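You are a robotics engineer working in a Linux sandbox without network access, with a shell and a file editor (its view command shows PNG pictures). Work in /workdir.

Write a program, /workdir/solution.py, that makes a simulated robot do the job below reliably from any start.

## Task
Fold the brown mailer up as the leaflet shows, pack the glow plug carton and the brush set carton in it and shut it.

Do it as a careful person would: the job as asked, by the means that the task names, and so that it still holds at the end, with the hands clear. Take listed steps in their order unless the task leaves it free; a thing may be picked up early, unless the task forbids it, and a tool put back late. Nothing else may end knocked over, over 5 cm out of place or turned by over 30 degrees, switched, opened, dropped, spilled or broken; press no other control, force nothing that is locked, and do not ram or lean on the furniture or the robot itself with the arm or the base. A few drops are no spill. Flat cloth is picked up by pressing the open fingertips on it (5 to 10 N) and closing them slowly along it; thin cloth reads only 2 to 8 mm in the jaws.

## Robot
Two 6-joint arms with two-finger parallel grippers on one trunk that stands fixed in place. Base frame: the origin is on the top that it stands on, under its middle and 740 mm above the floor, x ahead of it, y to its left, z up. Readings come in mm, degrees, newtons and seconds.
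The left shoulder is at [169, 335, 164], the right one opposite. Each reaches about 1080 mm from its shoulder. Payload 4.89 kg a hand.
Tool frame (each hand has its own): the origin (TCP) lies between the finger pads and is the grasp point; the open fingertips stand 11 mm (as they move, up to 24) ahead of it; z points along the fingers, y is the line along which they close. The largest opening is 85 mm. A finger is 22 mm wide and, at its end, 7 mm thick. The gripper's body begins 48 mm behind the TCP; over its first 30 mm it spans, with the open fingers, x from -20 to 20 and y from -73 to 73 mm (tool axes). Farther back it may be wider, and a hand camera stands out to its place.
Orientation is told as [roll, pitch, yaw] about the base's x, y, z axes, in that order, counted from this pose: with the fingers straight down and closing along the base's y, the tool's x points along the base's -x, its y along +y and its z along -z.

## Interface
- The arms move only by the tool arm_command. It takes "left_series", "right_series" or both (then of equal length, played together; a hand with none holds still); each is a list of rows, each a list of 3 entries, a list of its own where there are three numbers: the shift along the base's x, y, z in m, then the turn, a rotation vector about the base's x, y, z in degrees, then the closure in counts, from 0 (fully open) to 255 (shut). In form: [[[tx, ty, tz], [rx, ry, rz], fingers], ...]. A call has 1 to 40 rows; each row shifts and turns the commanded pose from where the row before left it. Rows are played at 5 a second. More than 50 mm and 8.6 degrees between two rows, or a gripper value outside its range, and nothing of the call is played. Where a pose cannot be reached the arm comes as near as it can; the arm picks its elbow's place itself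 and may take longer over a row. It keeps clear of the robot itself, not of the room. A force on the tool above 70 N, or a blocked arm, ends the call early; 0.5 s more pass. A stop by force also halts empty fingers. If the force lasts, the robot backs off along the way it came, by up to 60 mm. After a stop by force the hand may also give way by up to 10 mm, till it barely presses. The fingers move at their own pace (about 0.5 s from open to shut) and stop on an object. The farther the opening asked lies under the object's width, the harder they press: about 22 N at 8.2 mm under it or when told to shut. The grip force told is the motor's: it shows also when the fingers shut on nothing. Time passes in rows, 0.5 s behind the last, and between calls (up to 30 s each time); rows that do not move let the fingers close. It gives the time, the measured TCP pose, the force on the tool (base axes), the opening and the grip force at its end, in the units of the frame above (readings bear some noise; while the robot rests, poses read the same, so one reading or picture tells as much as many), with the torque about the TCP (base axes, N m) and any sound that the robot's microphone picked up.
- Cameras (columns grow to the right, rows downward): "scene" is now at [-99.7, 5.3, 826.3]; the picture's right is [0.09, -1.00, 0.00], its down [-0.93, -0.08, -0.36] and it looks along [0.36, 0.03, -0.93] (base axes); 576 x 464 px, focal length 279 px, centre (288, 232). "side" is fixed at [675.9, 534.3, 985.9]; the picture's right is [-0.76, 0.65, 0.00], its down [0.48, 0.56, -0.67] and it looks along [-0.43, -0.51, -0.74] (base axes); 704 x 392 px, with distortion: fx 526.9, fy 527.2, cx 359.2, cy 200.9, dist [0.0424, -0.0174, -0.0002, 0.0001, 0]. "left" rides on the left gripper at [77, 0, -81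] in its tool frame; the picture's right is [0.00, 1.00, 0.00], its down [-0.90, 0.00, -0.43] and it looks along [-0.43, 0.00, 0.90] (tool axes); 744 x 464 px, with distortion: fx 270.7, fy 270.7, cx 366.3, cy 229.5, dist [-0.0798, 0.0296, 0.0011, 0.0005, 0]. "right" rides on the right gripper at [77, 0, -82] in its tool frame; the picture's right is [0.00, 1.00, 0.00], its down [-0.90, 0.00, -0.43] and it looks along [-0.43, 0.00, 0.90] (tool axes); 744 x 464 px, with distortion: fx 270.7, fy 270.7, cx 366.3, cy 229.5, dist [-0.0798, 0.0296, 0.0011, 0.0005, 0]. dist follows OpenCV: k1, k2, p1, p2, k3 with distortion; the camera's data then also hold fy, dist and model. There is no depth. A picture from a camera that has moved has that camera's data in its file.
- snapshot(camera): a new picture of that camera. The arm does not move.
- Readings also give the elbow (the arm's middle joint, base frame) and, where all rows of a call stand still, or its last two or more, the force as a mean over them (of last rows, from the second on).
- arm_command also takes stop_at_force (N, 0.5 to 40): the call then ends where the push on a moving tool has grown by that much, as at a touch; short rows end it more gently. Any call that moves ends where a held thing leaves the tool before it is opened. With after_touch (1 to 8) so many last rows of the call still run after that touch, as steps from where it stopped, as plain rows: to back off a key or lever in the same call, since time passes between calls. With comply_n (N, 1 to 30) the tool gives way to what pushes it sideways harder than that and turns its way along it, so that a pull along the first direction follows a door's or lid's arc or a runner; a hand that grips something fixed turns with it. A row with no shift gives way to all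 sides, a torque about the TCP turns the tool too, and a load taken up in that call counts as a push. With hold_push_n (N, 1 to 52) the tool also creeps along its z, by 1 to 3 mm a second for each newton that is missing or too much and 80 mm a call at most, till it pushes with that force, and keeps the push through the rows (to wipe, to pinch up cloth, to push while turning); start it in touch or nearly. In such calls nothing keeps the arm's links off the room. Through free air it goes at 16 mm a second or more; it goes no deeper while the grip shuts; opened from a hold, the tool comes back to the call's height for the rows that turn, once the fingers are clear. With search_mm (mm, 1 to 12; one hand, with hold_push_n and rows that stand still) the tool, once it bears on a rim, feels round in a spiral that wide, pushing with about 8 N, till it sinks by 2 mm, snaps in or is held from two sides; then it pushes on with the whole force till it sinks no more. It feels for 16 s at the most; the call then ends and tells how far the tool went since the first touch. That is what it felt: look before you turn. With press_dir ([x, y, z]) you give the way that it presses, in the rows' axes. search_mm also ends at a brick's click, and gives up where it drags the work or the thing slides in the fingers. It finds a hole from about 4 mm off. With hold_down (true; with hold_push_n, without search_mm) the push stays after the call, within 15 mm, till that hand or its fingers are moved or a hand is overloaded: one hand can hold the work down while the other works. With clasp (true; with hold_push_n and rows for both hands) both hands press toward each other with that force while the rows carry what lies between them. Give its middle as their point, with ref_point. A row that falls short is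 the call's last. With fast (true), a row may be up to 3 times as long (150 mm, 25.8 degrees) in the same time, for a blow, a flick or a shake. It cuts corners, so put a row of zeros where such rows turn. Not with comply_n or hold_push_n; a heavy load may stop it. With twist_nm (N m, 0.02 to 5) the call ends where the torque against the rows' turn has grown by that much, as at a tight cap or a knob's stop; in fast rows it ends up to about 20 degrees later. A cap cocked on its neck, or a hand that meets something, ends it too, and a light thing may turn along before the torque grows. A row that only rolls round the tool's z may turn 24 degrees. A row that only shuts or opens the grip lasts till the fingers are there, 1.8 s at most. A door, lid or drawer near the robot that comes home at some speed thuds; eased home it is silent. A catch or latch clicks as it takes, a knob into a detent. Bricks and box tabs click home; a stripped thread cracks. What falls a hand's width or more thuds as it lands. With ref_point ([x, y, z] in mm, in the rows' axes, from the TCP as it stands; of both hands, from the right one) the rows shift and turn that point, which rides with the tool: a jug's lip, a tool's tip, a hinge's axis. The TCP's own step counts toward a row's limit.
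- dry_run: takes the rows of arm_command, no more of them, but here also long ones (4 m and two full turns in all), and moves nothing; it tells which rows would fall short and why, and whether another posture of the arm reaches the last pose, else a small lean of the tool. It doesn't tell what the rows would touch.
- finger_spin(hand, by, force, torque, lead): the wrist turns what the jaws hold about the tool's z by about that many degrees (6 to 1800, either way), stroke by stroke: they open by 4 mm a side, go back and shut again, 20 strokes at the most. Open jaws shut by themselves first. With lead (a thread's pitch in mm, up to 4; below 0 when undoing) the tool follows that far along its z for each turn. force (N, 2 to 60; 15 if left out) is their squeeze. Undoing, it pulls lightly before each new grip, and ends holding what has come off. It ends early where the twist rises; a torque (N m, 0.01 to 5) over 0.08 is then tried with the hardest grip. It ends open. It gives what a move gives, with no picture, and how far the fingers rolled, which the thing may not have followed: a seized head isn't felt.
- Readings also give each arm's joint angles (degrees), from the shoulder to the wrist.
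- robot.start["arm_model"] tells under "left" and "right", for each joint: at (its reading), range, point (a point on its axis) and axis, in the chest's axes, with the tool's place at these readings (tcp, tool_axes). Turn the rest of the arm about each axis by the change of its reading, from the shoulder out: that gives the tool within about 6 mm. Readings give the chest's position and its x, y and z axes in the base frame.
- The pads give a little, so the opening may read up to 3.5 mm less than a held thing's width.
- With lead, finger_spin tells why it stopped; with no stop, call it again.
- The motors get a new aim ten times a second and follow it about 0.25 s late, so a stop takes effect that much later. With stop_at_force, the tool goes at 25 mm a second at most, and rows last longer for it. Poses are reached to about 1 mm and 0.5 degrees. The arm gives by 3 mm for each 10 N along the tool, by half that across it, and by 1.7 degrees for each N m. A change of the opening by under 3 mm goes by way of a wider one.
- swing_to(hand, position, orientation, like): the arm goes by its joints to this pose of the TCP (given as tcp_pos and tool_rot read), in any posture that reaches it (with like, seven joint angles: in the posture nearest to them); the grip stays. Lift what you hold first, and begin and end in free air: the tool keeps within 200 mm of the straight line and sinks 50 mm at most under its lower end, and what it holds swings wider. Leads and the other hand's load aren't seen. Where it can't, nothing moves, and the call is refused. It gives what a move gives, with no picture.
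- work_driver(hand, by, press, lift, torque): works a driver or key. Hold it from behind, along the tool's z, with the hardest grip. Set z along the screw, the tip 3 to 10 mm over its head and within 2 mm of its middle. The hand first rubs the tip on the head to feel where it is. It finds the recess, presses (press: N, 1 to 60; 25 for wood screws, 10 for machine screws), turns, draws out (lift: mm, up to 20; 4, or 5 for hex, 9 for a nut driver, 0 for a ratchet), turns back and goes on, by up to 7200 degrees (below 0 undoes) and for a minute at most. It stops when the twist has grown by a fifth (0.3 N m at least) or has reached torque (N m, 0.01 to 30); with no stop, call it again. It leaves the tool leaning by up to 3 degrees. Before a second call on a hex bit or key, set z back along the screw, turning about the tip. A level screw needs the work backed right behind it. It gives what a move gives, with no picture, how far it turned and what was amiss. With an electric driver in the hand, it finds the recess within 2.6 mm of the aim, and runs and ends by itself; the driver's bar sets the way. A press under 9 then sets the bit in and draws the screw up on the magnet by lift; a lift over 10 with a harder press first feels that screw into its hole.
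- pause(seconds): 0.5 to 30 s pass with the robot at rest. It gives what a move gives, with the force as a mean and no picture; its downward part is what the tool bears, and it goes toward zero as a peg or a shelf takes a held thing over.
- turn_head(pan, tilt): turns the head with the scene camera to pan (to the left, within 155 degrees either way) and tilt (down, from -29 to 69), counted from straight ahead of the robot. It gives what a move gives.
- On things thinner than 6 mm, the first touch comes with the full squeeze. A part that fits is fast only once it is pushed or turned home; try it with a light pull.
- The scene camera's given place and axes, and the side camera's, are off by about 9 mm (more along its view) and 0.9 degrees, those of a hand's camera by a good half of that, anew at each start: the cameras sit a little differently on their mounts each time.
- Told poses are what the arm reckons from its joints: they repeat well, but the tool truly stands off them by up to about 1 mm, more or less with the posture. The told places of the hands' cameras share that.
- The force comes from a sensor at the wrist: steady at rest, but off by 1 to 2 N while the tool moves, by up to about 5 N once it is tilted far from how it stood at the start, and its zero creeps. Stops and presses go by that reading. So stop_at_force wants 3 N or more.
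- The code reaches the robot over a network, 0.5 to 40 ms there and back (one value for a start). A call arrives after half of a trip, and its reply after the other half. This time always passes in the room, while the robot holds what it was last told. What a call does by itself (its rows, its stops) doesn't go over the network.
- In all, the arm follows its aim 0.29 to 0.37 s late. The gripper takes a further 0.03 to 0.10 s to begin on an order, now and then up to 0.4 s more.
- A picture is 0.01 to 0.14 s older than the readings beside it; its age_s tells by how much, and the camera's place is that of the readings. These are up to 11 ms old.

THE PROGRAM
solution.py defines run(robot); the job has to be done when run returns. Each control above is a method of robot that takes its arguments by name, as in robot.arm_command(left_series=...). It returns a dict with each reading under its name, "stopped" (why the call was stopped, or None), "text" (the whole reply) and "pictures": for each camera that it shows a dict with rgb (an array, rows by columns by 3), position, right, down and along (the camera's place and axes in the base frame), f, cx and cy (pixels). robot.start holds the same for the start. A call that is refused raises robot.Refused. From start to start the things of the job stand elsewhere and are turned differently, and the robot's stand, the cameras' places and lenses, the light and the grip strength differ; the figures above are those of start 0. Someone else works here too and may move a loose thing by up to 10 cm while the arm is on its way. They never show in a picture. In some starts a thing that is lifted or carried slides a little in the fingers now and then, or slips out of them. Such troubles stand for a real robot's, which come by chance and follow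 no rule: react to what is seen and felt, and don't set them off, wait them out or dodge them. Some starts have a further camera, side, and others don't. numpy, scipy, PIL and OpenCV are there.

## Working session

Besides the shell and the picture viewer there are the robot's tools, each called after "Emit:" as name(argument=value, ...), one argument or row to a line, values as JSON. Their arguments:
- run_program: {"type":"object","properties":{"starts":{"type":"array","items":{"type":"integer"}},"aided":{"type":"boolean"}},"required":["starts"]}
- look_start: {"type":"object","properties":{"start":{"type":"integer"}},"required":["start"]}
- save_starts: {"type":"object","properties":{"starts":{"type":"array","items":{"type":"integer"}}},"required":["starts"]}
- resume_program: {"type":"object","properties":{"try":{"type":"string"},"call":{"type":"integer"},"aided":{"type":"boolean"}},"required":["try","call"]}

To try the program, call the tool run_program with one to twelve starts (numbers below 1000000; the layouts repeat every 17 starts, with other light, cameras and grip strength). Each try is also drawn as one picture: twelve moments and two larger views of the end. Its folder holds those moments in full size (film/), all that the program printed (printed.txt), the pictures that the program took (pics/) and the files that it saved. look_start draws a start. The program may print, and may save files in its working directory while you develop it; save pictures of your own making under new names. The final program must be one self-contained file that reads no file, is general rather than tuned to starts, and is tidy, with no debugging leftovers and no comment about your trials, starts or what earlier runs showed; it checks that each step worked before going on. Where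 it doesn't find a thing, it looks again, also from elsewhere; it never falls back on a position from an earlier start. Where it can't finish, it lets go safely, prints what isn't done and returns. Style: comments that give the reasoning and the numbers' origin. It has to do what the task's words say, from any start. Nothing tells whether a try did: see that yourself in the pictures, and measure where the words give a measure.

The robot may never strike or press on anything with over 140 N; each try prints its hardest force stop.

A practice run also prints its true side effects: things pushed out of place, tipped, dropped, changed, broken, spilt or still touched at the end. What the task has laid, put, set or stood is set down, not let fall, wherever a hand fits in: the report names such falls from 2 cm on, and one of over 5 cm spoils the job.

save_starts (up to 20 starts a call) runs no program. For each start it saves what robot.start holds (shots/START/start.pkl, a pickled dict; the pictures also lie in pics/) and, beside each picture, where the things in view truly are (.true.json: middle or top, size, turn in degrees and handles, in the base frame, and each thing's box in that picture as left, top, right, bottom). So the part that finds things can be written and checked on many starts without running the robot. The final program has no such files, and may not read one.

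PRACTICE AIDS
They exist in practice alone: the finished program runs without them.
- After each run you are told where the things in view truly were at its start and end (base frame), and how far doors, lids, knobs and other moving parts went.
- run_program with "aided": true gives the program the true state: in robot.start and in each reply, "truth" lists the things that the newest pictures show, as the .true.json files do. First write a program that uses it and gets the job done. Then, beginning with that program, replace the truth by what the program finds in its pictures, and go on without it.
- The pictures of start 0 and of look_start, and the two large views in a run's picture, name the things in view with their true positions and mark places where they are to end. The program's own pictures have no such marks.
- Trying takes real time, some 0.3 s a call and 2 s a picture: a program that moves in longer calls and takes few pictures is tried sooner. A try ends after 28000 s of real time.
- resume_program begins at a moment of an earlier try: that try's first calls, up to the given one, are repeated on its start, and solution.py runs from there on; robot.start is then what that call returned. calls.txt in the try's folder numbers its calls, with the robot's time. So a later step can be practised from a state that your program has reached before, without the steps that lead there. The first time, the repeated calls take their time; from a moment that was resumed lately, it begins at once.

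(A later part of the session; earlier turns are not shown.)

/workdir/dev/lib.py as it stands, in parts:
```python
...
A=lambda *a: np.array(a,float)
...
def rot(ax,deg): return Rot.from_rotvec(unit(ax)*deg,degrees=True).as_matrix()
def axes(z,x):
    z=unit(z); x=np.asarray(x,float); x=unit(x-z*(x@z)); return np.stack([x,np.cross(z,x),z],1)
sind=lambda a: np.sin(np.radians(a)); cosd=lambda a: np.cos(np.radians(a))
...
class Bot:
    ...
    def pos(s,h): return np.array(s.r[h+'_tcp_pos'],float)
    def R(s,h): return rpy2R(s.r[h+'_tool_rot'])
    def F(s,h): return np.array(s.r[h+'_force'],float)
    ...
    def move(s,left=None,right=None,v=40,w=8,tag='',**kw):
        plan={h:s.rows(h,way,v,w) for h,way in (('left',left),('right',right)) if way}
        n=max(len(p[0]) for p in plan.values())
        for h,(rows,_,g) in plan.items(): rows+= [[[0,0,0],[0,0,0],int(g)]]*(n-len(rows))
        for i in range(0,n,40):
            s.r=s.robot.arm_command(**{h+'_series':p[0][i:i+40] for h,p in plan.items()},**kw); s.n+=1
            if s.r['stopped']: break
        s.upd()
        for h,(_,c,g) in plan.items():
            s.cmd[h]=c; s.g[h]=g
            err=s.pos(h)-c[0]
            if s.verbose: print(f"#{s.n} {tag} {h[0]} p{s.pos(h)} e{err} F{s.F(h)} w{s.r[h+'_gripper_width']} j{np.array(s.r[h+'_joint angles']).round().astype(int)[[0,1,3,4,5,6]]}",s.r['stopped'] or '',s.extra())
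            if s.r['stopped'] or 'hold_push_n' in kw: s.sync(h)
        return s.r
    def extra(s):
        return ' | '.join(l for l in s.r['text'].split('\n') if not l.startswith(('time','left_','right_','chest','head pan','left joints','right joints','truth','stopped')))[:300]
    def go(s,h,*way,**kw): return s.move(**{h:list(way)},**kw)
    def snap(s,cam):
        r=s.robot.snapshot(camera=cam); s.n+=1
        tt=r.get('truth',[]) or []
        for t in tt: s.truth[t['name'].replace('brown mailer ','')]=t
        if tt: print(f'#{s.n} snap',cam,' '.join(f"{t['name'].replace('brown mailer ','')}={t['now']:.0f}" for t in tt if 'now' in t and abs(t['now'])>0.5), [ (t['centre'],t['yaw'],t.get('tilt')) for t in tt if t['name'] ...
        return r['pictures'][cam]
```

Emit:
run_program(
  starts=[2],
  aided=true,
)

```text
start 2: the program ran to its end; ended at 33 s after 26 calls; force stops 0; side effects: none; picture: runs/004_start2/film.png
truly, at the start (base frame, mm): brown mailer middle [120.0, -174.0, 2.0], turned -84.0 degrees; glow plug carton middle [137.0, 196.0, 9.0], turned -138.0 degrees; brown mailer inside top [124.0, -174.0, 3.0], turned -84.0 degrees; brush set carton middle [231.0, -367.0, 10.0], turned 88.0 degrees; leaflet middle [510.0, -193.0, 133.0], turned -88.0 degrees; brown mailer tuck flap middle [371.0, -146.0, 2.0], turned to -0.0 degrees (shut 90.0, open 0.0); brown mailer left lid wing middle [279.0, -52.0, 2.0], turned to 0.0 degrees (shut 90.0, open 0.0); brown mailer lid middle [290.0, -155.0, 2.0], turned to -0.0 degrees (shut 90.0, open 0.0); brown mailer left back ear middle [192.0, -54.0, 2.0], turned to 0.0 degrees (shut 90.0, open 0.0); brown mailer back wall middle [206.0, -165.0, 2.0], turned to -0.0 degrees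 (shut 90.0, open 0.0); brown mailer right lid wing middle [302.0, -258.0, 2.0], turned to 0.0 degrees (shut 90.0, open 0.0); brown mailer right back ear middle [217.0, -275.0, 2.0], turned to 0.0 degrees (shut 90.0, open 0.0); brown mailer left outer wall middle [106.0, -51.0, 2.0], turned to -0.0 degrees (shut 90.0, open 0.0); brown mailer left wall top middle [102.0, -16.0, 2.0], turned to 0.0 degrees (shut 90.0, open 0.0); brown mailer left inner wall middle [98.0, 19.0, 2.0], turned to 0.0 degrees (shut 90.0, open 0.0); brown mailer right outer wall middle [134.0, -297.0, 2.0], turned to -0.0 degrees (shut 90.0, open 0.0)
truly, at the end (base frame, mm): brown mailer middle [121.0, -93.0, 2.0], turned -85.0 degrees; glow plug carton middle [137.0, 196.0, 9.0], turned -138.0 degrees; brown mailer inside top [125.0, -92.0, 3.0], turned -85.0 degrees; brush set carton middle [231.0, -367.0, 10.0], turned 88.0 degrees; brown mailer back wall middle [207.0, -85.0, 2.0], turned to 0.0 degrees (shut 90.0, open 0.0); brown mailer left back ear middle [195.0, 26.0, 2.0], turned to 0.4 degrees (shut 90.0, open 0.0); brown mailer lid middle [291.0, -77.0, 2.0], turned to 0.0 degrees (shut 90.0, open 0.0); brown mailer left lid wing middle [282.0, 26.0, 2.0], turned to 0.3 degrees (shut 90.0, open 0.0); brown mailer left outer wall middle [110.0, 30.0, 2.0], turned to 0.0 degrees (shut 90.0, open 0.0); brown mailer left wall top middle [106.0, 66.0, 2.0], turned to -0.0 degrees (shut 90.0, open 0.0); brown mailer right back ear middle [216.0, -196.0, 2.0], turned to 0.1 degrees (shut 90.0, open 0.0); brown mailer right lid wing middle [301.0, -180.0, 2.0], turned to 0.2 degrees (shut 90.0, open 0.0); brown mailer tuck flap middle [372.0, -70.0, 2.0], turned to -0.0 degrees (shut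 90.0, open 0.0); brown mailer front wall middle [35.0, -101.0, 2.0], turned to -0.0 degrees (shut 90.0, open 0.0); brown mailer left inner wall middle [103.0, 101.0, 2.0], turned to -0.0 degrees (shut 90.0, open 0.0); brown mailer left front ear middle [26.0, 10.0, 2.0], turned to 0.1 degrees (shut 90.0, open 0.0)
truly, parts that move: brown mailer tuck flap turns from 90 (shut) to 0 (open) degrees: -0 at the start, -0 to -0 on the way, -0 at the end; brown mailer left lid wing turns from 90 (shut) to 0 (open) degrees: 0 at the start, 0 to 0.4 on the way, 0.3 at the end; brown mailer lid turns from 90 (shut) to 0 (open) degrees: -0 at the start, -0 to 0.2 on the way, 0 at the end; brown mailer left back ear turns from 90 (shut) to 0 (open) degrees: 0 at the start, 0 to 0.4 on the way, 0.4 at the end; brown mailer back wall turns from 90 (shut) to 0 (open) degrees: -0 at the start, -0 to -0 on the way, 0 at the end; brown mailer right lid wing turns from 90 (shut) to 0 (open) degrees: 0 at the start, 0 to 0.2 on the way, 0.2 at the end; brown mailer right back ear turns from 90 (shut) to 0 (open) degrees: 0 at the start, 0 to 0.1 on the way, 0.1 at the end; brown mailer left outer wall turns from 90 (shut) to 0 (open) degrees: -0 at the start, -0 to 0.1 on the way, 0 at the end
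.1  0.3] w0.0 j[ 64  28 105 133  90  64] stopped in row 9 (left hand): the force on the tool changed by as much as was asked; the commanded pose now lies on the row's line, as far along as the tool got 
#3  l p[ 199.7 -165.2   26.6] e[0.  0.  2.8] F[-0.2  2.2  6.7] w0.0 j[ 64  28 105 133  90  64]  
#4  l p[ 199.9 -156.6   26.7] e[ 0.2 -1.4  2.9] F[ 0.7 -3.5  6.2] w0.0 j[ 63  27 107 134  90  63]  
#5  l p[ 200.3 -146.4   26.6] e[ 0.6 -1.2  2.8] F[ 0.6 -2.8  5.1] w0.0 j[ 63  26 108 135  90  63]  
#6  l p[ 200.3 -136.6   26.4] e[ 0.6 -1.4  2.6] F[-0.1 -4.2  7.1] w0.0 j[ 62  25 110 136  90  62]  
#7  l p[ 199.7 -126.3   26.5] e[ 0.  -1.1  2.7] F[ 0.7 -3.3  5.6] w0.0 j[ 62  24 112 136  90  62]  
#8 snap scene  [([121.0, -148.0, 2.0], -83.0, 0)]
#9  l p[ 199.7 -126.3   26.2] e[ 0.  -1.1  6.4] F[-1.9  0.7 16.4] w0.0 j[ 62  24 112 136  90  62]  
#10  l p[ 200.2 -118.8   26.5] e[ 0.5 -3.6  6.7] F[ 0.6 -7.6 13.9] w0.0 j[ 61  24 113 138  90  61]  
#11  l p[ 200.4 -108.1   26.4] e[ 0.7 -2.9  6.6] F[ 0.  -6.4 15. ] w0.0 j[ 61  22 115 138  90  61]  
#12  l p[200.6 -98.2  26.4] e[ 0.9 -3.   6.6] F[ 0.9 -7.  15.6] w0.0 j[ 60  22 117 139  90  60]  
#13  l p[200.3 -88.2  26.6] e[ 0.6 -3.   6.8] F[-0.4 -7.1 14.8] w0.0 j[ 60  20 118 139  90  60]  
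#14 snap scene  [([122.0, -120.0, 2.0], -83.0, 0)]
#15  l p[199.6 -84.6  50.1] e[-0.1  0.6  0.3] F[ 0.3 -0.2 -0.6] w85.3 j[ 60  18 117 135  90  60]  
#16  l p[199.6 -84.8  13.6] e[-0.1  0.4 13.8] F[ 0.5 -0.3  1. ] w85.3 j[ 60  22 119 141  90  60] stopped in row 21 (left hand): the force on the tool changed by as much as was asked; the commanded pose now lies on the row's line, as far along as the tool got 
#17  l p[199.6 -84.9  13.4] e[ 0.  -0.1  2.8] F[-0.1  1.4  7.2] w85.7 j[ 60  22 119 141  90  60]  
#18  l p[200.4 -76.3  13.5] e[ 0.8 -1.5  2.9] F[-0.2 -3.3  5.1] w85.7 j[ 59  21 120 142  90  59]  
#19  l p[200.3 -66.5  13. ] e[ 0.7 -1.7  2.4] F[ 0.8 -4.1  6.2] w86.0 j[ 59  20 122 142  90  59]  
#20  l p[200.  -57.   13.3] e[ 0.4 -2.2  2.7] F[ 0.1 -2.9  5.8] w86.0 j[ 58  19 124 143  90  58]  
#21  l p[200.6 -47.1  13. ] e[ 1.  -2.3  2.4] F[ 0.5 -3.6  6.1] w86.0 j[ 57  18 125 144  90  58]  
#22 snap scene  [([123.0, -95.0, 2.0], -83.0, 0)]
#23  l p[200.6 -45.7  13.2] e[ 1.  -0.9  2.6] F[ 1.1 -1.7  6.2] w86.0 j[ 57  18 125 144  90  42]  
#24 snap scene  [([121.0, -93.0, 2.0], -85.0, 0)]
#25  l p[199.6 -45.5  60.3] e[ 0.  -0.7 -0.3] F[ 0.6 -0.2 -1. ] w85.3 j[ 57  12 123 135  90  42]  
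#26 snap left  [([121.0, -93.0, 2.0], -85.0, 0)]
```

```bash
cd /workdir; cat >> dev/lib.py <<'EOF'
TIP=23.6
class Frame:
    def __init__(s,x,y,ang): s.o=A(x,y,0); s.ang=ang; s.M=rot([0,0,1],ang)
    def p(s,*q): return s.o+s.M@(A(*q) if len(q)==3 else np.asarray(q[0],float))
    def inv(s,P): return s.M.T@(np.asarray(P,float)-s.o)
    def tip(s,q,R,g=None,off=(0,0,TIP)):
        Q=s.M@R; return (s.p(q)-Q@np.asarray(off,float),Q,g)
def truth_frame(b):
    t=b.truth['brown mailer']; return Frame(t['centre'][0],t['centre'][1],t['yaw']+90)
HOLD=[(None,None)]*3
EOF
cat > solution.py <<'EOF'
import sys; sys.path.insert(0,'/workdir/dev')
from lib import *
def run(robot):
    b=Bot(robot); f=truth_frame(b)
    RL=axes([-sind(15),sind(30),-cosd(30)],[0,-1,0])
    RR=axes([0,0,-1],[-1,0,0])
    b.move(left=[(A(400,400,300),None,255),f.tip((35,-50,150),RL)],right=[f.tip((-140,40,200),axes([0,0,-1],[0,1,0]),255),f.tip((-140,40,100),RR)])
    b.go('left',f.tip((35,-50,20),RL))
    b.go('left',f.tip((35,-50,0),RL),stop_at_force=3,v=2)
    b.go('left',(b.cmd['left'][0]-A(0,0,5),None),*HOLD)
    b.go('right',f.tip((-140,40,8),RR))
    b.go('right',f.tip((-140,40,-5),RR),stop_at_force=3,v=2)
    z0=b.pos('right')[2]-TIP; print('z0',z0)
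    b.go('right',f.tip((-136,40,z0+.7),RR))
    b.go('right',f.tip((-120,40,z0+.7),RR),stop_at_force=3,v=1)
    x0=f.inv(b.pos('right'))[0]; print('edge',x0+11)
    b.snap('right')
    b.go('right',f.tip((x0+2,40,z0+.7),RR),*HOLD)
    for z in (4,8,14):
        b.go('right',f.tip((x0+2+65-np.sqrt(65**2-z*z),40,z0+z),RR),*HOLD,v=2)
    b.snap('right')
    for X in (-110,-100,-90,-80,-70,-60,-55.5):
        b.go('right',f.tip((X-11,40,z0+min(35,14+(X+118)*.7)),RR),*HOLD,v=4)
    b.snap('right'); b.snap('side')
    b.go('right',f.tip((-140,40,35),RR),*HOLD,v=10)
    b.snap('right')
    robot.pause(seconds=10)
    b.snap('right')
EOF
```

```text
(no output)
```

Emit:
run_program(
  starts=[1],
  aided=true,
)

```text
start 1: the program ran to its end; ended at 52 s after 27 calls; force stops 0; side effects: none; picture: runs/005_start1/film.png
truly, at the start (base frame, mm): brown mailer middle [244.0, 5.0, 2.0], turned 96.0 degrees; glow plug carton middle [192.0, -322.0, 9.0], turned 45.0 degrees; brown mailer inside top [240.0, 5.0, 3.0], turned 96.0 degrees; brush set carton middle [224.0, 393.0, 10.0], turned -39.0 degrees; brown mailer left front ear middle [341.0, -96.0, 2.0], turned to -0.0 degrees (shut 90.0, open 0.0); brown mailer left inner wall middle [266.0, -188.0, 2.0], turned to 0.0 degrees (shut 90.0, open 0.0); brown mailer left wall top middle [262.0, -153.0, 2.0], turned to 0.0 degrees (shut 90.0, open 0.0); brown mailer left outer wall middle [258.0, -117.0, 2.0], turned to -0.0 degrees (shut 90.0, open 0.0); brown mailer front wall middle [329.0, 15.0, 2.0], turned to 0.0 degrees (shut 90.0, open 0.0)
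truly, at the end (base frame, mm): brown mailer middle [232.0, 5.0, 2.0], turned 96.0 degrees; glow plug carton middle [192.0, -322.0, 9.0], turned 45.0 degrees; brown mailer inside top [228.0, 4.0, 3.0], turned 96.0 degrees; brush set carton middle [224.0, 393.0, 10.0], turned -39.0 degrees; brown mailer front wall middle [318.0, 13.0, 2.0], turned to -0.0 degrees (shut 90.0, open 0.0); brown mailer right outer wall middle [220.0, 128.0, 2.0], turned to 0.0 degrees (shut 90.0, open 0.0); brown mailer right back ear middle [137.0, 107.0, 2.0], turned to 0.0 degrees (shut 90.0, open 0.0); brown mailer left front ear middle [327.0, -98.0, 2.0], turned to 0.0 degrees (shut 90.0, open 0.0); brown mailer back wall middle [146.0, -4.0, 2.0], turned to 0.0 degrees (shut 90.0, open 0.0); brown mailer right wall top middle [217.0, 163.0, 2.0], turned to -0.0 degrees (shut 90.0, open 0.0); brown mailer right front ear middle [306.0, 124.0, 2.0], turned to 0.0 degrees (shut 90.0, open 0.0); brown mailer right inner wall middle [213.0, 198.0, 2.0], turned to -0.0 degrees (shut 90.0, open 0.0); brown mailer right lid wing middle [51.0, 91.0, 2.0], turned to 0.0 degrees (shut 90.0, open 0.0); brown mailer lid middle [61.0, -12.0, 2.0], turned to 0.0 degrees (shut 90.0, open 0.0); brown mailer left outer wall middle [244.0, -118.0, 2.0], turned to 0.0 degrees (shut 90.0, open 0.0); brown mailer left back ear middle [158.0, -114.0, 2.0], turned to 0.0 degrees (shut 90.0, open 0.0)
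truly, parts that move: brown mailer left front ear turns from 90 (shut) to 0 (open) degrees: -0 at the start, -0 to -0 on the way, 0 at the end; brown mailer left inner wall turns from 90 (shut) to 0 (open) degrees: 0 at the start, 0 to 0 on the way, 0 at the end; brown mailer left wall top turns from 90 (shut) to 0 (open) degrees: 0 at the start, 0 to 0 on the way, -0 at the end; brown mailer left outer wall turns from 90 (shut) to 0 (open) degrees: -0 at the start, -0 to -0 on the way, 0 at the end; brown mailer front wall turns from 90 (shut) to 0 (open) degrees: 0 at the start, 0 to 0 on the way, -0 at the end; brown mailer right back ear turns from 90 (shut) to 0 (open) degrees: 0 at the start, 0 to 0 on the way, 0 at the end; brown mailer right outer wall turns from 90 (shut) to 0 (open) degrees: -0 at the start, -0 to -0 on the way, 0 at the end; brown mailer back wall turns from 90 (shut) to 0 (open) degrees: -0 at the start, -0 to -0 on the way, 0 at the end
 the robot's body; short by 14.0 mm and 0.0 degrees)
#3  l p[197.4  61.5  84.8] e[ 0.5 -0.3 65. ] F[0.2 1.  2.4] w0.0 j[ 44  -5 159 187  83 -42]  
#4  l p[197.4  61.5  84.8] e[ 0.5 -0.3 70. ] F[0.  0.7 2.3] w0.0 j[ 44  -5 159 187  83 -42]  left hand out of reach, approached as far as the arm can: row 1 (row 1: the arm would meet the robot's body; short by 5.0 mm and 0.0 degrees)
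#5  r p[387.2 -19.9  31.3] e[-0.2  0.2 -0.3] F[ 0.2 -0.6 -0.3] w0.0 j[  36   19  119  138   90 -150]  
#6  r p[387.5 -19.7  23.6] e[0.1 0.4 5. ] F[0.2 0.  0.6] w0.0 j[  36   20  120  139   90 -150] stopped in row 6 (right hand): the force on the tool changed by as much as was asked; the commanded pose now lies on the row's line, as far along as the tool got 
z0 0.0
#7  r p[383.4 -20.7  24.7] e[-0.  -0.1  0.4] F[ 0.4 -0.5 -0.1] w0.0 j[  36   19  120  140   90 -150]  
#8  r p[367.2 -22.5  24.9] e[-0.3 -0.3  0.6] F[ 0.2 -0.3  0.3] w0.0 j[  37   18  122  140   90 -149]  
edge -108.65056476951078
#9 snap right  [([234.0, 5.0, 2.0], 96.0, 0)]
#10  r p[365.3 -22.1  24.8] e[0.1 0.4 0.5] F[ 0.9 -0.3  0.4] w0.0 j[  37   18  122  140   90 -149]  
#11  r p[365.1 -22.2  27.7] e[0.  0.3 0.1] F[ 0.  -0.1 -0.1] w0.0 j[  37   18  122  140   90 -149]  
#12  r p[364.1 -22.2  31.5] e[-0.6  0.3 -0.1] F[ 0.2 -0.8 -0.2] w0.0 j[  37   17  122  139   90 -149]  
#13  r p[363.4 -22.7  37.8] e[-0.3 -0.1  0.2] F[ 0.2 -0.3 -0.4] w0.0 j[  37   16  122  138   90 -149]  
#14 snap right  [([232.0, 5.0, 2.0], 96.0, 0)]
#15  r p[368.5 -21.4  43.1] e[-0.   0.7 -0.1] F[ 0.  -0.5 -0.7] w0.0 j[  37   16  121  137   90 -149]  
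#16  r p[358.4 -22.6  50.7] e[-0.2  0.6  0.5] F[ 0.5 -0.3 -0.2] w0.0 j[  38   15  122  136   90 -148]  
#17  r p[348.2 -24.1  57.1] e[-0.4  0.1 -0.1] F[0.8 0.  0.1] w0.0 j[  38   13  122  135   90 -148]  
#18  r p[338.3 -24.6  59. ] e[-0.4  0.7  0.4] F[ 0.5 -0.1 -0.1] w0.0 j[  39   12  123  135   90 -147]  
#19  r p[328.1 -25.6  58.8] e[-0.6  0.7  0.2] F[ 0.5 -0.1  0.4] w0.0 j[  40   11  124  136   90 -146]  
#20  r p[318.7 -26.7  58.6] e[-0.1  0.7  0. ] F[ 0.6  0.1 -0.1] w0.0 j[  40   11  125  136   90 -146]  
#21  r p[313.9 -27.4  58.6] e[-0.4  0.4  0. ] F[ 0.7 -0.3 -0.5] w0.0 j[  40   10  126  136   90 -145]  
#22 snap right  [([232.0, 5.0, 2.0], 96.0, 0)]
#23 snap side  [([232.0, 5.0, 2.0], 96.0, 0)]
#24  r p[387.  -19.2  58.3] e[-0.4  0.9 -0.3] F[-0.3 -0.5  0.2] w0.0 j[  36   16  118  134   90 -150]  
#25 snap right  [([232.0, 5.0, 2.0], 96.0, 0)]
#26 snap right  [([232.0, 5.0, 2.0], 96.0, 0)]
```

```bash
cd /workdir; sed -i 's/RL=axes(.*/RL=axes([0,0,-1],[0,-1,0])/; s/(35,-50,/(25,-60,/g' solution.py; cat >> solution.py <<'EOF'
    for ang in (110,130,150):
        way=[f.tip((-100,40,40),RR)]
        for a in range(70,ang+1,5):
            way.append(f.tip((-54-50*cosd(a)-1.5*sind(a)-11,40,1.5+50*sind(a)-1.5*cosd(a)),RR))
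        b.go('right',*way,*HOLD,v=10)
        b.snap('right')
        b.go('right',f.tip((-80,40,50),RR),f.tip((-130,40,50),RR),*HOLD,v=10)
        b.snap('right')
EOF
```

```text
(no output)
```

Emit:
run_program(
  starts=[1],
  aided=true,
)

```text
start 1: the program ran to its end; ended at 78 s after 39 calls; force stops 0; side effects: post box is still touched; picture: runs/006_start1/film.png
truly, at the start (base frame, mm): brown mailer middle [244.0, 5.0, 2.0], turned 96.0 degrees; glow plug carton middle [192.0, -322.0, 9.0], turned 45.0 degrees; brown mailer inside top [240.0, 5.0, 3.0], turned 96.0 degrees; brush set carton middle [224.0, 393.0, 10.0], turned -39.0 degrees; brown mailer left front ear middle [341.0, -96.0, 2.0], turned to -0.0 degrees (shut 90.0, open 0.0); brown mailer left inner wall middle [266.0, -188.0, 2.0], turned to 0.0 degrees (shut 90.0, open 0.0); brown mailer left wall top middle [262.0, -153.0, 2.0], turned to 0.0 degrees (shut 90.0, open 0.0); brown mailer left outer wall middle [258.0, -117.0, 2.0], turned to -0.0 degrees (shut 90.0, open 0.0); brown mailer front wall middle [329.0, 15.0, 2.0], turned to 0.0 degrees (shut 90.0, open 0.0)
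truly, at the end (base frame, mm): brown mailer middle [233.0, 5.0, 2.0], turned 95.0 degrees; glow plug carton middle [192.0, -322.0, 9.0], turned 45.0 degrees; brown mailer inside top [229.0, 5.0, 3.0], turned 95.0 degrees; brush set carton middle [224.0, 393.0, 10.0], turned -39.0 degrees; brown mailer right outer wall middle [223.0, 128.0, 2.0], turned to 0.0 degrees (shut 90.0, open 0.0); brown mailer right back ear middle [139.0, 109.0, 2.0], turned to 0.0 degrees (shut 90.0, open 0.0); brown mailer back wall middle [146.0, -2.0, 2.0], turned to 0.0 degrees (shut 90.0, open 0.0); brown mailer front wall middle [319.0, 12.0, 2.0], turned to 0.0 degrees (shut 90.0, open 0.0); brown mailer right wall top middle [220.0, 164.0, 2.0], turned to -0.0 degrees (shut 90.0, open 0.0); brown mailer right front ear middle [309.0, 123.0, 2.0], turned to 0.0 degrees (shut 90.0, open 0.0); brown mailer left front ear middle [327.0, -99.0, 2.0], turned to 0.0 degrees (shut 90.0, open 0.0); brown mailer right inner wall middle [217.0, 199.0, 2.0], turned to 0.0 degrees (shut 90.0, open 0.0); brown mailer right lid wing middle [54.0, 94.0, 2.0], turned to 0.0 degrees (shut 90.0, open 0.0); brown mailer lid middle [62.0, -9.0, 2.0], turned to -0.0 degrees (shut 90.0, open 0.0); brown mailer left outer wall middle [243.0, -118.0, 2.0], turned to -0.0 degrees (shut 90.0, open 0.0); brown mailer left back ear middle [157.0, -113.0, 2.0], turned to 0.0 degrees (shut 90.0, open 0.0)
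truly, parts that move: brown mailer left front ear turns from 90 (shut) to 0 (open) degrees: -0 at the start, -0 to -0 on the way, 0 at the end; brown mailer left inner wall turns from 90 (shut) to 0 (open) degrees: 0 at the start, 0 to 0 on the way, 0 at the end; brown mailer left wall top turns from 90 (shut) to 0 (open) degrees: 0 at the start, 0 to 0 on the way, -0 at the end; brown mailer left outer wall turns from 90 (shut) to 0 (open) degrees: -0 at the start, -0 to -0 on the way, -0 at the end; brown mailer front wall turns from 90 (shut) to 0 (open) degrees: 0 at the start, 0 to 0 on the way, 0 at the end; brown mailer right outer wall turns from 90 (shut) to 0 (open) degrees: -0 at the start, -0 to -0 on the way, 0 at the end; brown mailer right back ear turns from 90 (shut) to 0 (open) degrees: 0 at the start, 0 to 0 on the way, 0 at the end; brown mailer back wall turns from 90 (shut) to 0 (open) degrees: -0 at the start, -0 to -0 on the way, 0 at the end
 w0.0 j[  37   18  122  140   90 -149]  
edge -109.06927922031164
#9 snap right  [([235.0, 5.0, 2.0], 95.0, 0)]
#10  r p[365.6 -22.6  23.9] e[-0.  -0.2 -0.4] F[ 0.5 -0.1  0.3] w0.0 j[  37   18  122  140   90 -149]  
#11  r p[364.6 -22.5  27.5] e[-0.9 -0.  -0.1] F[ 0.1 -0.5 -0.3] w0.0 j[  37   18  122  140   90 -149]  
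#12  r p[364.6 -22.4  31.2] e[-0.5  0.1 -0.4] F[ 0.2 -0.9 -0.3] w0.0 j[  37   17  122  139   90 -149]  
#13  r p[363.2 -22.6  37.5] e[-0.9 -0.  -0.1] F[ 0.  -0.2 -0.7] w0.0 j[  37   16  122  138   90 -149]  
#14 snap right  [([233.0, 5.0, 2.0], 95.0, 0)]
#15  r p[368.3 -22.5  43.3] e[-0.2 -0.4  0.1] F[ 0.  -0.8 -0.7] w0.0 j[  37   16  121  137   90 -149]  
#16  r p[357.7 -23.3  50.2] e[-0.9 -0.1  0. ] F[ 0.5 -0.3 -0.6] w0.0 j[  37   14  122  136   90 -148]  
#17  r p[348.5 -25.1  57. ] e[-0.1 -0.9 -0.2] F[ 0.2 -0.3 -0.2] w0.0 j[  38   13  122  135   90 -148]  
#18  r p[338.  -26.2  58.8] e[-0.7 -0.9  0.2] F[ 0.2 -0.3  0.1] w0.0 j[  39   12  124  135   90 -147]  
#19  r p[327.8 -26.6  59. ] e[-0.9 -0.3  0.4] F[ 0.6 -0.4  0.2] w0.0 j[  39   11  124  136   90 -146]  
#20  r p[318.5 -27.5  58.4] e[-0.3 -0.1 -0.2] F[ 0.7 -0.3  0. ] w0.0 j[  40   10  125  136   90 -146]  
#21  r p[313.6 -28.   58.6] e[-0.7 -0.2  0. ] F[ 0.8 -0.2  0.2] w0.0 j[  40   10  126  136   90 -146]  
#22 snap right  [([233.0, 5.0, 2.0], 95.0, 0)]
#23 snap side  [([233.0, 5.0, 2.0], 95.0, 0)]
#24  r p[386.3 -20.2  58.6] e[-1.1 -0.1  0. ] F[-0.3 -0.9  0. ] w0.0 j[  36   16  118  134   90 -150]  
#25 snap right  [([233.0, 5.0, 2.0], 95.0, 0)]
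#26 snap right  [([233.0, 5.0, 2.0], 95.0, 0)]
#27  r p[296.8 -29.5  73.1] e[-0.4  0.1  0.5] F[ 0.5 -0.2  0.3] w0.0 j[  42    7  126  134   90 -144]  
#28 snap right  [([233.0, 5.0, 2.0], 95.0, 0)]
#29  r p[376.2 -21.4  73.8] e[-1.3 -0.2  0.2] F[-0.8 -0.6 -0.2] w0.0 j[  36   13  118  132   90 -150]  
#30 snap right  [([233.0, 5.0, 2.0], 95.0, 0)]
#31  r p[280.2 -31.4  64.8] e[-1.8 -0.2  0.4] F[ 1.  -0.3 -0.1] w0.0 j[  43    7  128  135   90 -143]  
#32 snap right  [([233.0, 5.0, 2.0], 95.0, 0)]
#33  r p[375.3 -21.5  74.1] e[-2.2 -0.3  0.5] F[-0.4 -0.4  0.2] w0.0 j[  36   13  118  132   90 -150]  
#34 snap right  [([233.0, 5.0, 2.0], 95.0, 0)]
#35  r p[268.9 -33.   51.3] e[-1.6 -0.6 -0.1] F[ 0.2 -0.6  0.2] w0.0 j[  44    8  130  138   90 -142]  
#36 snap right  [([233.0, 5.0, 2.0], 95.0, 0)]
#37  r p[375.6 -21.8  73.7] e[-1.9 -0.6  0.1] F[-0.1 -0.3 -0.1] w0.0 j[  36   13  118  132   90 -150]  
#38 snap right  [([233.0, 5.0, 2.0], 95.0, 0)]
```

```bash
cd /workdir; head -9 runs/006_start1/printed.txt
```

```text
#1  l p[213.3  63.2 173.7] e[0.4 1.1 0.1] F[-0.1 -0.4 -0.4] w0.0 j[ 47 -12 127 115  90 -38]  
#1  r p[387.9 -19.4 124. ] e[0.5 0.7 0.4] F[ 0.4 -0.5  0.2] w0.0 j[  36   10  114  124   90 -150]  
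#2  l p[213.2  62.7  44. ] e[0.3 0.6 0.4] F[-0.5  0.5  0. ] w0.0 j[ 47   2 138 140  90 -37]  
#3  l p[213.8  62.6  26.8] e[0.9 0.5 3.2] F[ 1.4 -0.8  0.6] w0.0 j[ 47   5 139 144  90 -38] stopped in row 10 (left hand): the force on the tool changed by as much as was asked; the commanded pose now lies on the row's line, as far along as the tool got 
#4  l p[213.8  62.6  26.5] e[0.  0.  4.7] F[-1.8  2.6 14.4] w0.0 j[ 47   5 139 144  90 -38]  
#5  r p[388.1 -19.2  32. ] e[0.7 0.9 0.4] F[ 0.8 -0.6  0.3] w0.0 j[  36   19  119  138   90 -150]  
#6  r p[387.9 -19.1  23.6] e[0.5 1.  5. ] F[ 0.1 -0.8  0.9] w0.0 j[  36   20  119  139   90 -150] stopped in row 7 (right hand): the force on the tool changed by as much as was asked; the commanded pose now lies on the row's line, as far along as the tool got 
z0 0.0
#7  r p[382.7 -21.2  24.7] e[-0.7 -0.6  0.4] F[0.1 0.  0.8] w0.0 j[  36   19  120  140   90 -150]  
```

View /workdir/runs/006_start1/film.png

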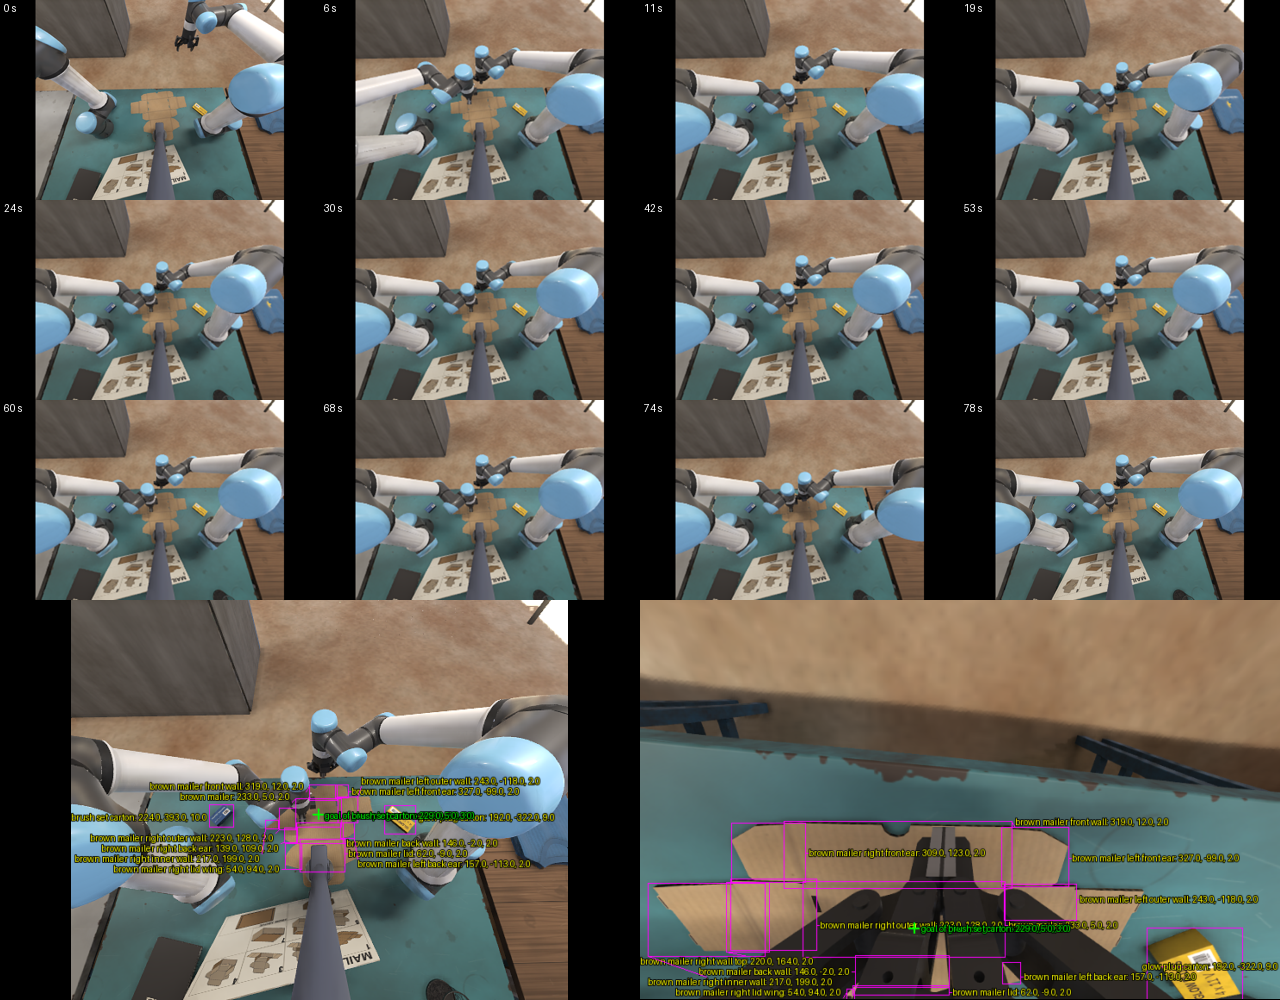

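```bash
cd /workdir; python3 - <<'EOF'
s=open('dev/lib.py').read()
s=s.replace("""F{s.F(h)} w""","""F{s.F(h)} oF{s.F('left' if h=='right' else 'right')} w""")
s=s.replace("""return ' | '.join(l for""","""return ' | '.join(l.replace('the force on the tool changed by as much as was asked; the commanded pose now lies on the row\\'s line, as far along as the tool got','touch') for""")
s=s.replace("s.r['stopped'] or '',s.extra()","s.extra()").replace(",'truth','stopped')",",'truth')")
open('dev/lib.py','w').write(s)
EOF
cat > solution.py <<'EOF'
import sys; sys.path.insert(0,'/workdir/dev')
from lib import *
def run(robot):
    b=Bot(robot); f=truth_frame(b)
    RL=axes([0,0,-1],[0,-1,0])
    RR=axes([0,0,-1],[-1,0,0])
    b.move(left=[(A(400,400,300),None,255),f.tip((25,-60,150),RL)],right=[f.tip((-140,40,200),axes([0,0,-1],[0,1,0]),255),f.tip((-140,40,100),RR)])
    b.go('left',f.tip((25,-60,10),RL))
    b.go('left',f.tip((25,-60,0),RL),stop_at_force=3,v=2)
    b.go('left',*HOLD,hold_push_n=20,hold_down=True)
    b.go('right',f.tip((-140,40,8),RR))
    b.go('right',f.tip((-140,40,-5),RR),stop_at_force=3,v=2)
    z0=b.pos('right')[2]-TIP; print('z0',z0)
    b.go('right',f.tip((-136,40,z0+.7),RR))
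    b.go('right',f.tip((-120,40,z0+.7),RR),stop_at_force=3,v=1)
    x0=f.inv(b.pos('right'))[0]; print('edge',x0+11)
    b.snap('right')
    b.go('right',f.tip((x0+2,40,z0+.7),RR),*HOLD)
    for z in (4,8,14):
        b.go('right',f.tip((x0+2+65-np.sqrt(65**2-z*z),40,z0+z),RR),*HOLD,v=2)
    b.snap('right')
EOF
```

```text
(no output)
```

Emit:
run_program(
  starts=[1],
  aided=true,
)

```text
start 1: the program ran to its end; ended at 23 s after 14 calls; force stops 0; side effects: post box is still touched; picture: runs/007_start1/film.png
truly, at the start (base frame, mm): brown mailer middle [244.0, 5.0, 2.0], turned 96.0 degrees; glow plug carton middle [192.0, -322.0, 9.0], turned 45.0 degrees; brown mailer inside top [240.0, 5.0, 3.0], turned 96.0 degrees; brush set carton middle [224.0, 393.0, 10.0], turned -39.0 degrees; brown mailer left front ear middle [341.0, -96.0, 2.0], turned to -0.0 degrees (shut 90.0, open 0.0); brown mailer left inner wall middle [266.0, -188.0, 2.0], turned to 0.0 degrees (shut 90.0, open 0.0); brown mailer left wall top middle [262.0, -153.0, 2.0], turned to 0.0 degrees (shut 90.0, open 0.0); brown mailer left outer wall middle [258.0, -117.0, 2.0], turned to -0.0 degrees (shut 90.0, open 0.0); brown mailer front wall middle [329.0, 15.0, 2.0], turned to 0.0 degrees (shut 90.0, open 0.0)
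truly, at the end (base frame, mm): brown mailer middle [243.0, 5.0, 2.0], turned 96.0 degrees; glow plug carton middle [192.0, -322.0, 9.0], turned 45.0 degrees; brown mailer inside top [239.0, 4.0, 3.0], turned 96.0 degrees; brush set carton middle [224.0, 393.0, 10.0], turned -39.0 degrees; brown mailer front wall middle [329.0, 13.0, 2.0], turned to 0.0 degrees (shut 90.0, open 0.0); brown mailer right outer wall middle [230.0, 127.0, 2.0], turned to 0.0 degrees (shut 90.0, open 0.0); brown mailer right back ear middle [147.0, 107.0, 2.0], turned to 0.0 degrees (shut 90.0, open 0.0); brown mailer back wall middle [157.0, -4.0, 2.0], turned to 0.0 degrees (shut 90.0, open 0.0); brown mailer left front ear middle [339.0, -98.0, 2.0], turned to -0.0 degrees (shut 90.0, open 0.0); brown mailer right wall top middle [227.0, 163.0, 2.0], turned to -0.0 degrees (shut 90.0, open 0.0); brown mailer right front ear middle [316.0, 124.0, 2.0], turned to 0.0 degrees (shut 90.0, open 0.0); brown mailer right inner wall middle [223.0, 198.0, 2.0], turned to -0.0 degrees (shut 90.0, open 0.0); brown mailer right lid wing middle [62.0, 90.0, 2.0], turned to 0.0 degrees (shut 90.0, open 0.0); brown mailer left outer wall middle [255.0, -118.0, 2.0], turned to -0.0 degrees (shut 90.0, open 0.0); brown mailer lid middle [72.0, -13.0, 2.0], turned to -0.0 degrees (shut 90.0, open 0.0); brown mailer left wall top middle [259.0, -154.0, 2.0], turned to -0.0 degrees (shut 90.0, open 0.0)
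truly, parts that move: brown mailer left front ear turns from 90 (shut) to 0 (open) degrees: -0 at the start, -0 to -0 on the way, -0 at the end; brown mailer left inner wall turns from 90 (shut) to 0 (open) degrees: 0 at the start, 0 to 0 on the way, 0 at the end; brown mailer left wall top turns from 90 (shut) to 0 (open) degrees: 0 at the start, 0 to 0 on the way, -0 at the end; brown mailer left outer wall turns from 90 (shut) to 0 (open) degrees: -0 at the start, -0 to -0 on the way, -0 at the end; brown mailer front wall turns from 90 (shut) to 0 (open) degrees: 0 at the start, 0 to 5.6 on the way, 0 at the end; brown mailer right outer wall turns from 90 (shut) to 0 (open) degrees: -0 at the start, -0 to -0 on the way, 0 at the end; brown mailer right back ear turns from 90 (shut) to 0 (open) degrees: 0 at the start, 0 to 0 on the way, 0 at the end; brown mailer back wall turns from 90 (shut) to 0 (open) degrees: -0 at the start, -0 to -0 on the way, 0 at the end
#1  l p[213.3  62.7 174.1] e[0.4 0.6 0.5] F[ 0.  -0.1 -0.8] oF[ 0.3 -0.1  0.2] w0.0 j[ 47 -12 127 115  90 -37] 
#1  r p[387.9 -19.5 123.6] e[0.5 0.6 0. ] F[ 0.3 -0.1  0.2] oF[ 0.  -0.1 -0.8] w0.0 j[  36   10  113  123   90 -150] 
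#2  l p[213.5  62.2  34.5] e[0.6 0.1 0.9] F[-0.5  0.7  0.3] oF[-0.1 -0.3  0.3] w0.0 j[ 47   4 139 143  90 -37] 
#3  l p[213.4  62.3  27.1] e[0.5 0.2 3.5] F[ 0.3 -0.4  1.1] oF[-0.1 -0.1  0.4] w0.0 j[ 47   5 139 144  90 -37] stopped in row 5 (left hand): touch
#4  l p[213.4  62.3  26.7] e[ 0.   0.  -0.4] F[-3.   3.6 20.8] oF[ 0.1  0.  -0.3] w0.0 j[ 47   5 139 144  90 -37] 
#5  r p[388.2 -19.1  31.5] e[ 0.8  1.  -0.1] F[ 0.2 -0.1  0.3] oF[-3.1  3.6 20.8] w0.0 j[  36   19  119  138   90 -150] 
#6  r p[388.1 -19.3  23.7] e[0.7 0.8 5.1] F[ 0.2 -0.5  1. ] oF[-3.   3.5 20.8] w0.0 j[  36   20  119  139   90 -150] stopped in row 7 (right hand): touch
z0 0.09999999999999787
#7  r p[382.9 -21.1  24.7] e[-0.5 -0.5  0.3] F[ 0.5 -0.7 -0.1] oF[-2.8  3.2 20.9] w0.0 j[  36   19  120  139   90 -150] 
#8  r p[377.3 -21.6  24.8] e[9.8 0.6 0.4] F[ 0.8 -0.3  0.2] oF[-3.4  3.  21. ] w0.0 j[  36   19  121  140   90 -150] stopped in row 9 (right hand): touch
edge -118.78931152967124
#9 snap right  [([244.0, 5.0, 2.0], 96.0, 0)]
#10  r p[377.  -21.7  24.4] e[ 1.7 -0.3  0. ] F[ 5.5 -0.3  0.7] oF[-3.3  2.8 21. ] w0.0 j[  36   19  121  140   90 -150] 
#11  r p[376.7 -21.2  27.5] e[ 1.6  0.2 -0.2] F[ 5.6 -1.5 -0.7] oF[-3.3  2.9 21.1] w0.0 j[  36   19  121  140   90 -150] 
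#12  r p[375.8 -21.8  30.8] e[ 1.  -0.3 -0.9] F[ 4.7 -0.9 -1.7] oF[-3.2  2.6 21.2] w0.0 j[  36   18  121  139   90 -150] 
#13  r p[374.1 -21.6  37.4] e[ 0.3 -0.  -0.3] F[ 0.3 -0.7 -0.1] oF[-3.5  2.8 20.8] w0.0 j[  36   17  120  138   90 -150] 
#14 snap right  [([243.0, 5.0, 2.0], 96.0, 0)]
```

```bash
cd /workdir; cat > solution.py <<'EOF'
import sys; sys.path.insert(0,'/workdir/dev')
from lib import *
def run(robot):
    b=Bot(robot); f=truth_frame(b)
    RL=axes([0,0,-1],[0,-1,0])
    def RR(l): return axes([sind(l),0,-cosd(l)],[0,1,0])
    print(RR(5))
    sy=-np.sign(RR(0)[0,1])
    off=(0,sy*42.6,10.6)
    T=lambda X,z,l=5,g=0: f.tip((X,50,z),RR(l),g,off)
    b.move(left=[(A(400,400,300),None,255),f.tip((25,-60,150),RL)],right=[T(-130,200),T(-130,100)])
    b.go('left',f.tip((25,-60,10),RL))
    b.go('left',f.tip((25,-60,0),RL),stop_at_force=3,v=2)
    b.go('left',*HOLD,hold_push_n=30,hold_down=True)
    b.go('right',T(-126,8))
    b.go('right',T(-126,-5),stop_at_force=3,v=2)
    tip=lambda: f.inv(b.pos('right')+b.R('right')@A(*off))
    z0=tip()[2]; print('z0',z0)
    b.go('right',T(-124,z0+.3))
    b.go('right',T(-110,z0+.3),stop_at_force=3,v=1)
    x0=tip()[0]; print('edge',x0)
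    b.snap('right')
    for a in (0,2,4,7,10,15,20,30,40,50):
        r=65-4
        b.go('right',T(x0+65-r*cosd(a),z0+.3+r*sind(a),5),*HOLD,v=2)
        print(a,tip())
    b.snap('right')
    b.go('right',T(-135,50),*HOLD,v=10)
    b.snap('right')
EOF
```

```text
(no output)
```

Emit:
run_program(
  starts=[1],
  aided=true,
)

```text
start 1: the program ran to its end; ended at 38 s after 22 calls; force stops 0; side effects: post box is still touched; picture: runs/008_start1/film.png
truly, at the start (base frame, mm): brown mailer middle [244.0, 5.0, 2.0], turned 96.0 degrees; glow plug carton middle [192.0, -322.0, 9.0], turned 45.0 degrees; brown mailer inside top [240.0, 5.0, 3.0], turned 96.0 degrees; brush set carton middle [224.0, 393.0, 10.0], turned -39.0 degrees; brown mailer left front ear middle [341.0, -96.0, 2.0], turned to -0.0 degrees (shut 90.0, open 0.0); brown mailer left inner wall middle [266.0, -188.0, 2.0], turned to 0.0 degrees (shut 90.0, open 0.0); brown mailer left wall top middle [262.0, -153.0, 2.0], turned to 0.0 degrees (shut 90.0, open 0.0); brown mailer left outer wall middle [258.0, -117.0, 2.0], turned to -0.0 degrees (shut 90.0, open 0.0); brown mailer front wall middle [329.0, 15.0, 2.0], turned to 0.0 degrees (shut 90.0, open 0.0)
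truly, at the end (base frame, mm): brown mailer middle [243.0, 4.0, 2.0], turned 96.0 degrees; glow plug carton middle [192.0, -322.0, 9.0], turned 45.0 degrees; brown mailer inside top [239.0, 4.0, 3.0], turned 96.0 degrees; brush set carton middle [224.0, 393.0, 10.0], turned -39.0 degrees; brown mailer right outer wall middle [231.0, 127.0, 2.0], turned to 0.0 degrees (shut 90.0, open 0.0); brown mailer front wall middle [329.0, 13.0, 2.0], turned to 0.0 degrees (shut 90.0, open 0.0); brown mailer right back ear middle [147.0, 107.0, 2.0], turned to 0.1 degrees (shut 90.0, open 0.0); brown mailer left front ear middle [338.0, -98.0, 2.0], turned to 0.0 degrees (shut 90.0, open 0.0); brown mailer back wall middle [156.0, -4.0, 2.0], turned to 0.0 degrees (shut 90.0, open 0.0); brown mailer right wall top middle [227.0, 163.0, 2.0], turned to -0.0 degrees (shut 90.0, open 0.0); brown mailer right front ear middle [316.0, 123.0, 2.0], turned to 0.0 degrees (shut 90.0, open 0.0); brown mailer left outer wall middle [255.0, -119.0, 2.0], turned to -0.0 degrees (shut 90.0, open 0.0); brown mailer right inner wall middle [224.0, 198.0, 2.0], turned to -0.0 degrees (shut 90.0, open 0.0); brown mailer right lid wing middle [62.0, 90.0, 2.0], turned to 0.0 degrees (shut 90.0, open 0.0); brown mailer left wall top middle [258.0, -154.0, 2.0], turned to -0.0 degrees (shut 90.0, open 0.0); brown mailer lid middle [72.0, -13.0, 2.0], turned to -0.0 degrees (shut 90.0, open 0.0)
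truly, parts that move: brown mailer left front ear turns from 90 (shut) to 0 (open) degrees: -0 at the start, -0 to -0 on the way, 0 at the end; brown mailer left inner wall turns from 90 (shut) to 0 (open) degrees: 0 at the start, 0 to 0 on the way, 0 at the end; brown mailer left wall top turns from 90 (shut) to 0 (open) degrees: 0 at the start, 0 to 0 on the way, -0 at the end; brown mailer left outer wall turns from 90 (shut) to 0 (open) degrees: -0 at the start, -0 to -0 on the way, -0 at the end; brown mailer front wall turns from 90 (shut) to 0 (open) degrees: 0 at the start, 0 to 8.8 on the way, 0 at the end; brown mailer right outer wall turns from 90 (shut) to 0 (open) degrees: -0 at the start, -0 to -0 on the way, 0 at the end; brown mailer right back ear turns from 90 (shut) to 0 (open) degrees: 0 at the start, 0 to 0.1 on the way, 0.1 at the end; brown mailer back wall turns from 90 (shut) to 0 (open) degrees: -0 at the start, -0 to -0 on the way, 0 at the end
6.8] e[0.9 0.3 3.2] F[ 0.  -0.2  1.4] oF[ 0.1 -0.4 -0.2] w0.0 j[ 46   5 139 144  90 -37] stopped in row 5 (left hand): touch
#4  l p[213.8  62.4  26.3] e[ 0.   0.  -0.5] F[-4.9  5.9 29.7] oF[-0.1 -0.7  0.3] w0.0 j[ 46   5 139 144  90 -37] 
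#5  r p[332.1 -36.1  22.1] e[-1.1 -0.2 -0.2] F[-0.2 -0.8  0.4] oF[-5.1  4.9 29.6] w85.2 j[ 37  16 124 136  88 -59] 
#6  r p[332.6 -36.   14.4] e[-0.6 -0.1  5.1] F[-0.2 -0.5  1.2] oF[-4.9  5.1 29.6] w85.2 j[ 37  17 125 138  88 -59] stopped in row 7 (right hand): touch
z0 0.3450632320890729
#7  r p[331.  -36.   14.9] e[-0.3  0.1 -0. ] F[ 0.8 -0.4  0.7] oF[-4.3  5.2 29.8] w85.2 j[ 37  17 125 137  87 -59] 
#8  r p[326.2 -36.1  15.2] e[8.9 1.5 0.3] F[ 0.5 -0.3  0.8] oF[-4.4  4.8 29.8] w85.2 j[ 37  16 125 137  87 -59] stopped in row 8 (right hand): touch
edge -118.91748683669356
#9 snap right  [([244.0, 5.0, 2.0], 96.0, 0)]
#10  r p[324.9 -37.5  14.9] e[ 2.7 -0.4 -0. ] F[ 7.2 -1.1  0. ] oF[-4.5  4.8 31. ] w85.2 j[ 37  16 126 138  87 -59] 
0 [-117.6   50.8    0.8]
#11  r p[324.6 -37.9  16.7] e[ 2.4 -0.8 -0.3] F[ 8.1 -2.2 -0.3] oF[-4.9  4.7 30.9] w85.2 j[ 37  16 126 138  88 -59] 
2 [-117.2   51.3    2.6]
#12  r p[324.3 -37.9  19.5] e[ 2.2 -0.8  0.3] F[ 8.3 -2.2 -0.8] oF[-4.8  4.2 30.9] w85.7 j[ 37  16 126 137  88 -59] 
4 [-116.9   51.3    5.4]
#13  r p[323.9 -37.6  21.9] e[ 2.1 -0.5 -0.5] F[ 8.7 -3.8 -1.7] oF[-4.8  4.2 30.5] w85.7 j[ 37  15 126 137  88 -58] 
7 [-116.6   50.9    7.8]
#14  r p[323.1 -37.5  25.1] e[ 1.8 -0.3 -0.4] F[ 6.8 -1.9 -2. ] oF[-5.1  4.1 30.9] w85.2 j[ 37  15 126 136  87 -59] 
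10 [-115.8   50.7   10.9]
#15  r p[320.  -37.2  30.3] e[-0.2  0.1 -0.4] F[-0.1 -0.4 -0.6] oF[-4.8  2.1 30.5] w85.2 j[ 38  14 125 135  87 -59] 
15 [-112.7   49.9   16. ]
#16  r p[318.4 -38.2  35.3] e[-0.2 -0.8 -0.5] F[ 0.1 -0.7 -0.7] oF[-4.9  2.1 30.6] w85.2 j[ 38  13 125 134  87 -58] 
20 [-111.    50.7   21. ]
#17  r p[314.3 -38.3  44.9] e[ 0.2 -0.4 -0.5] F[ 0.8 -0.6 -0.4] oF[-4.2  2.2 30.3] w85.2 j[ 38  12 125 133  87 -58] 
30 [-106.9   50.4   30.6]
#18  r p[308.2 -39.   54.3] e[ 0.2 -0.5  0.2] F[ 0.2 -0.3 -0.3] oF[-4.4  2.4 30.4] w85.2 j[ 38  10 125 131  87 -58] 
40 [-100.7   50.4   40. ]
#19  r p[301.4 -39.   61.6] e[ 0.8  0.3 -0. ] F[ 0.7 -0.1 -0.3] oF[-4.2  2.  30.1] w85.2 j[ 39   9 126 130  87 -57] 
50 [-94.   49.8  47.3]
#20 snap right  [([243.0, 4.0, 2.0], 96.0, 0)]
#21  r p[342.9 -35.1  64.6] e[ 0.7 -0.1  0.3] F[-0.4 -0.7 -0.1] oF[-4.1  1.8 29.6] w85.2 j[ 36  12 121 128  87 -60] 
#22 snap right  [([243.0, 4.0, 2.0], 96.0, 0)]
```

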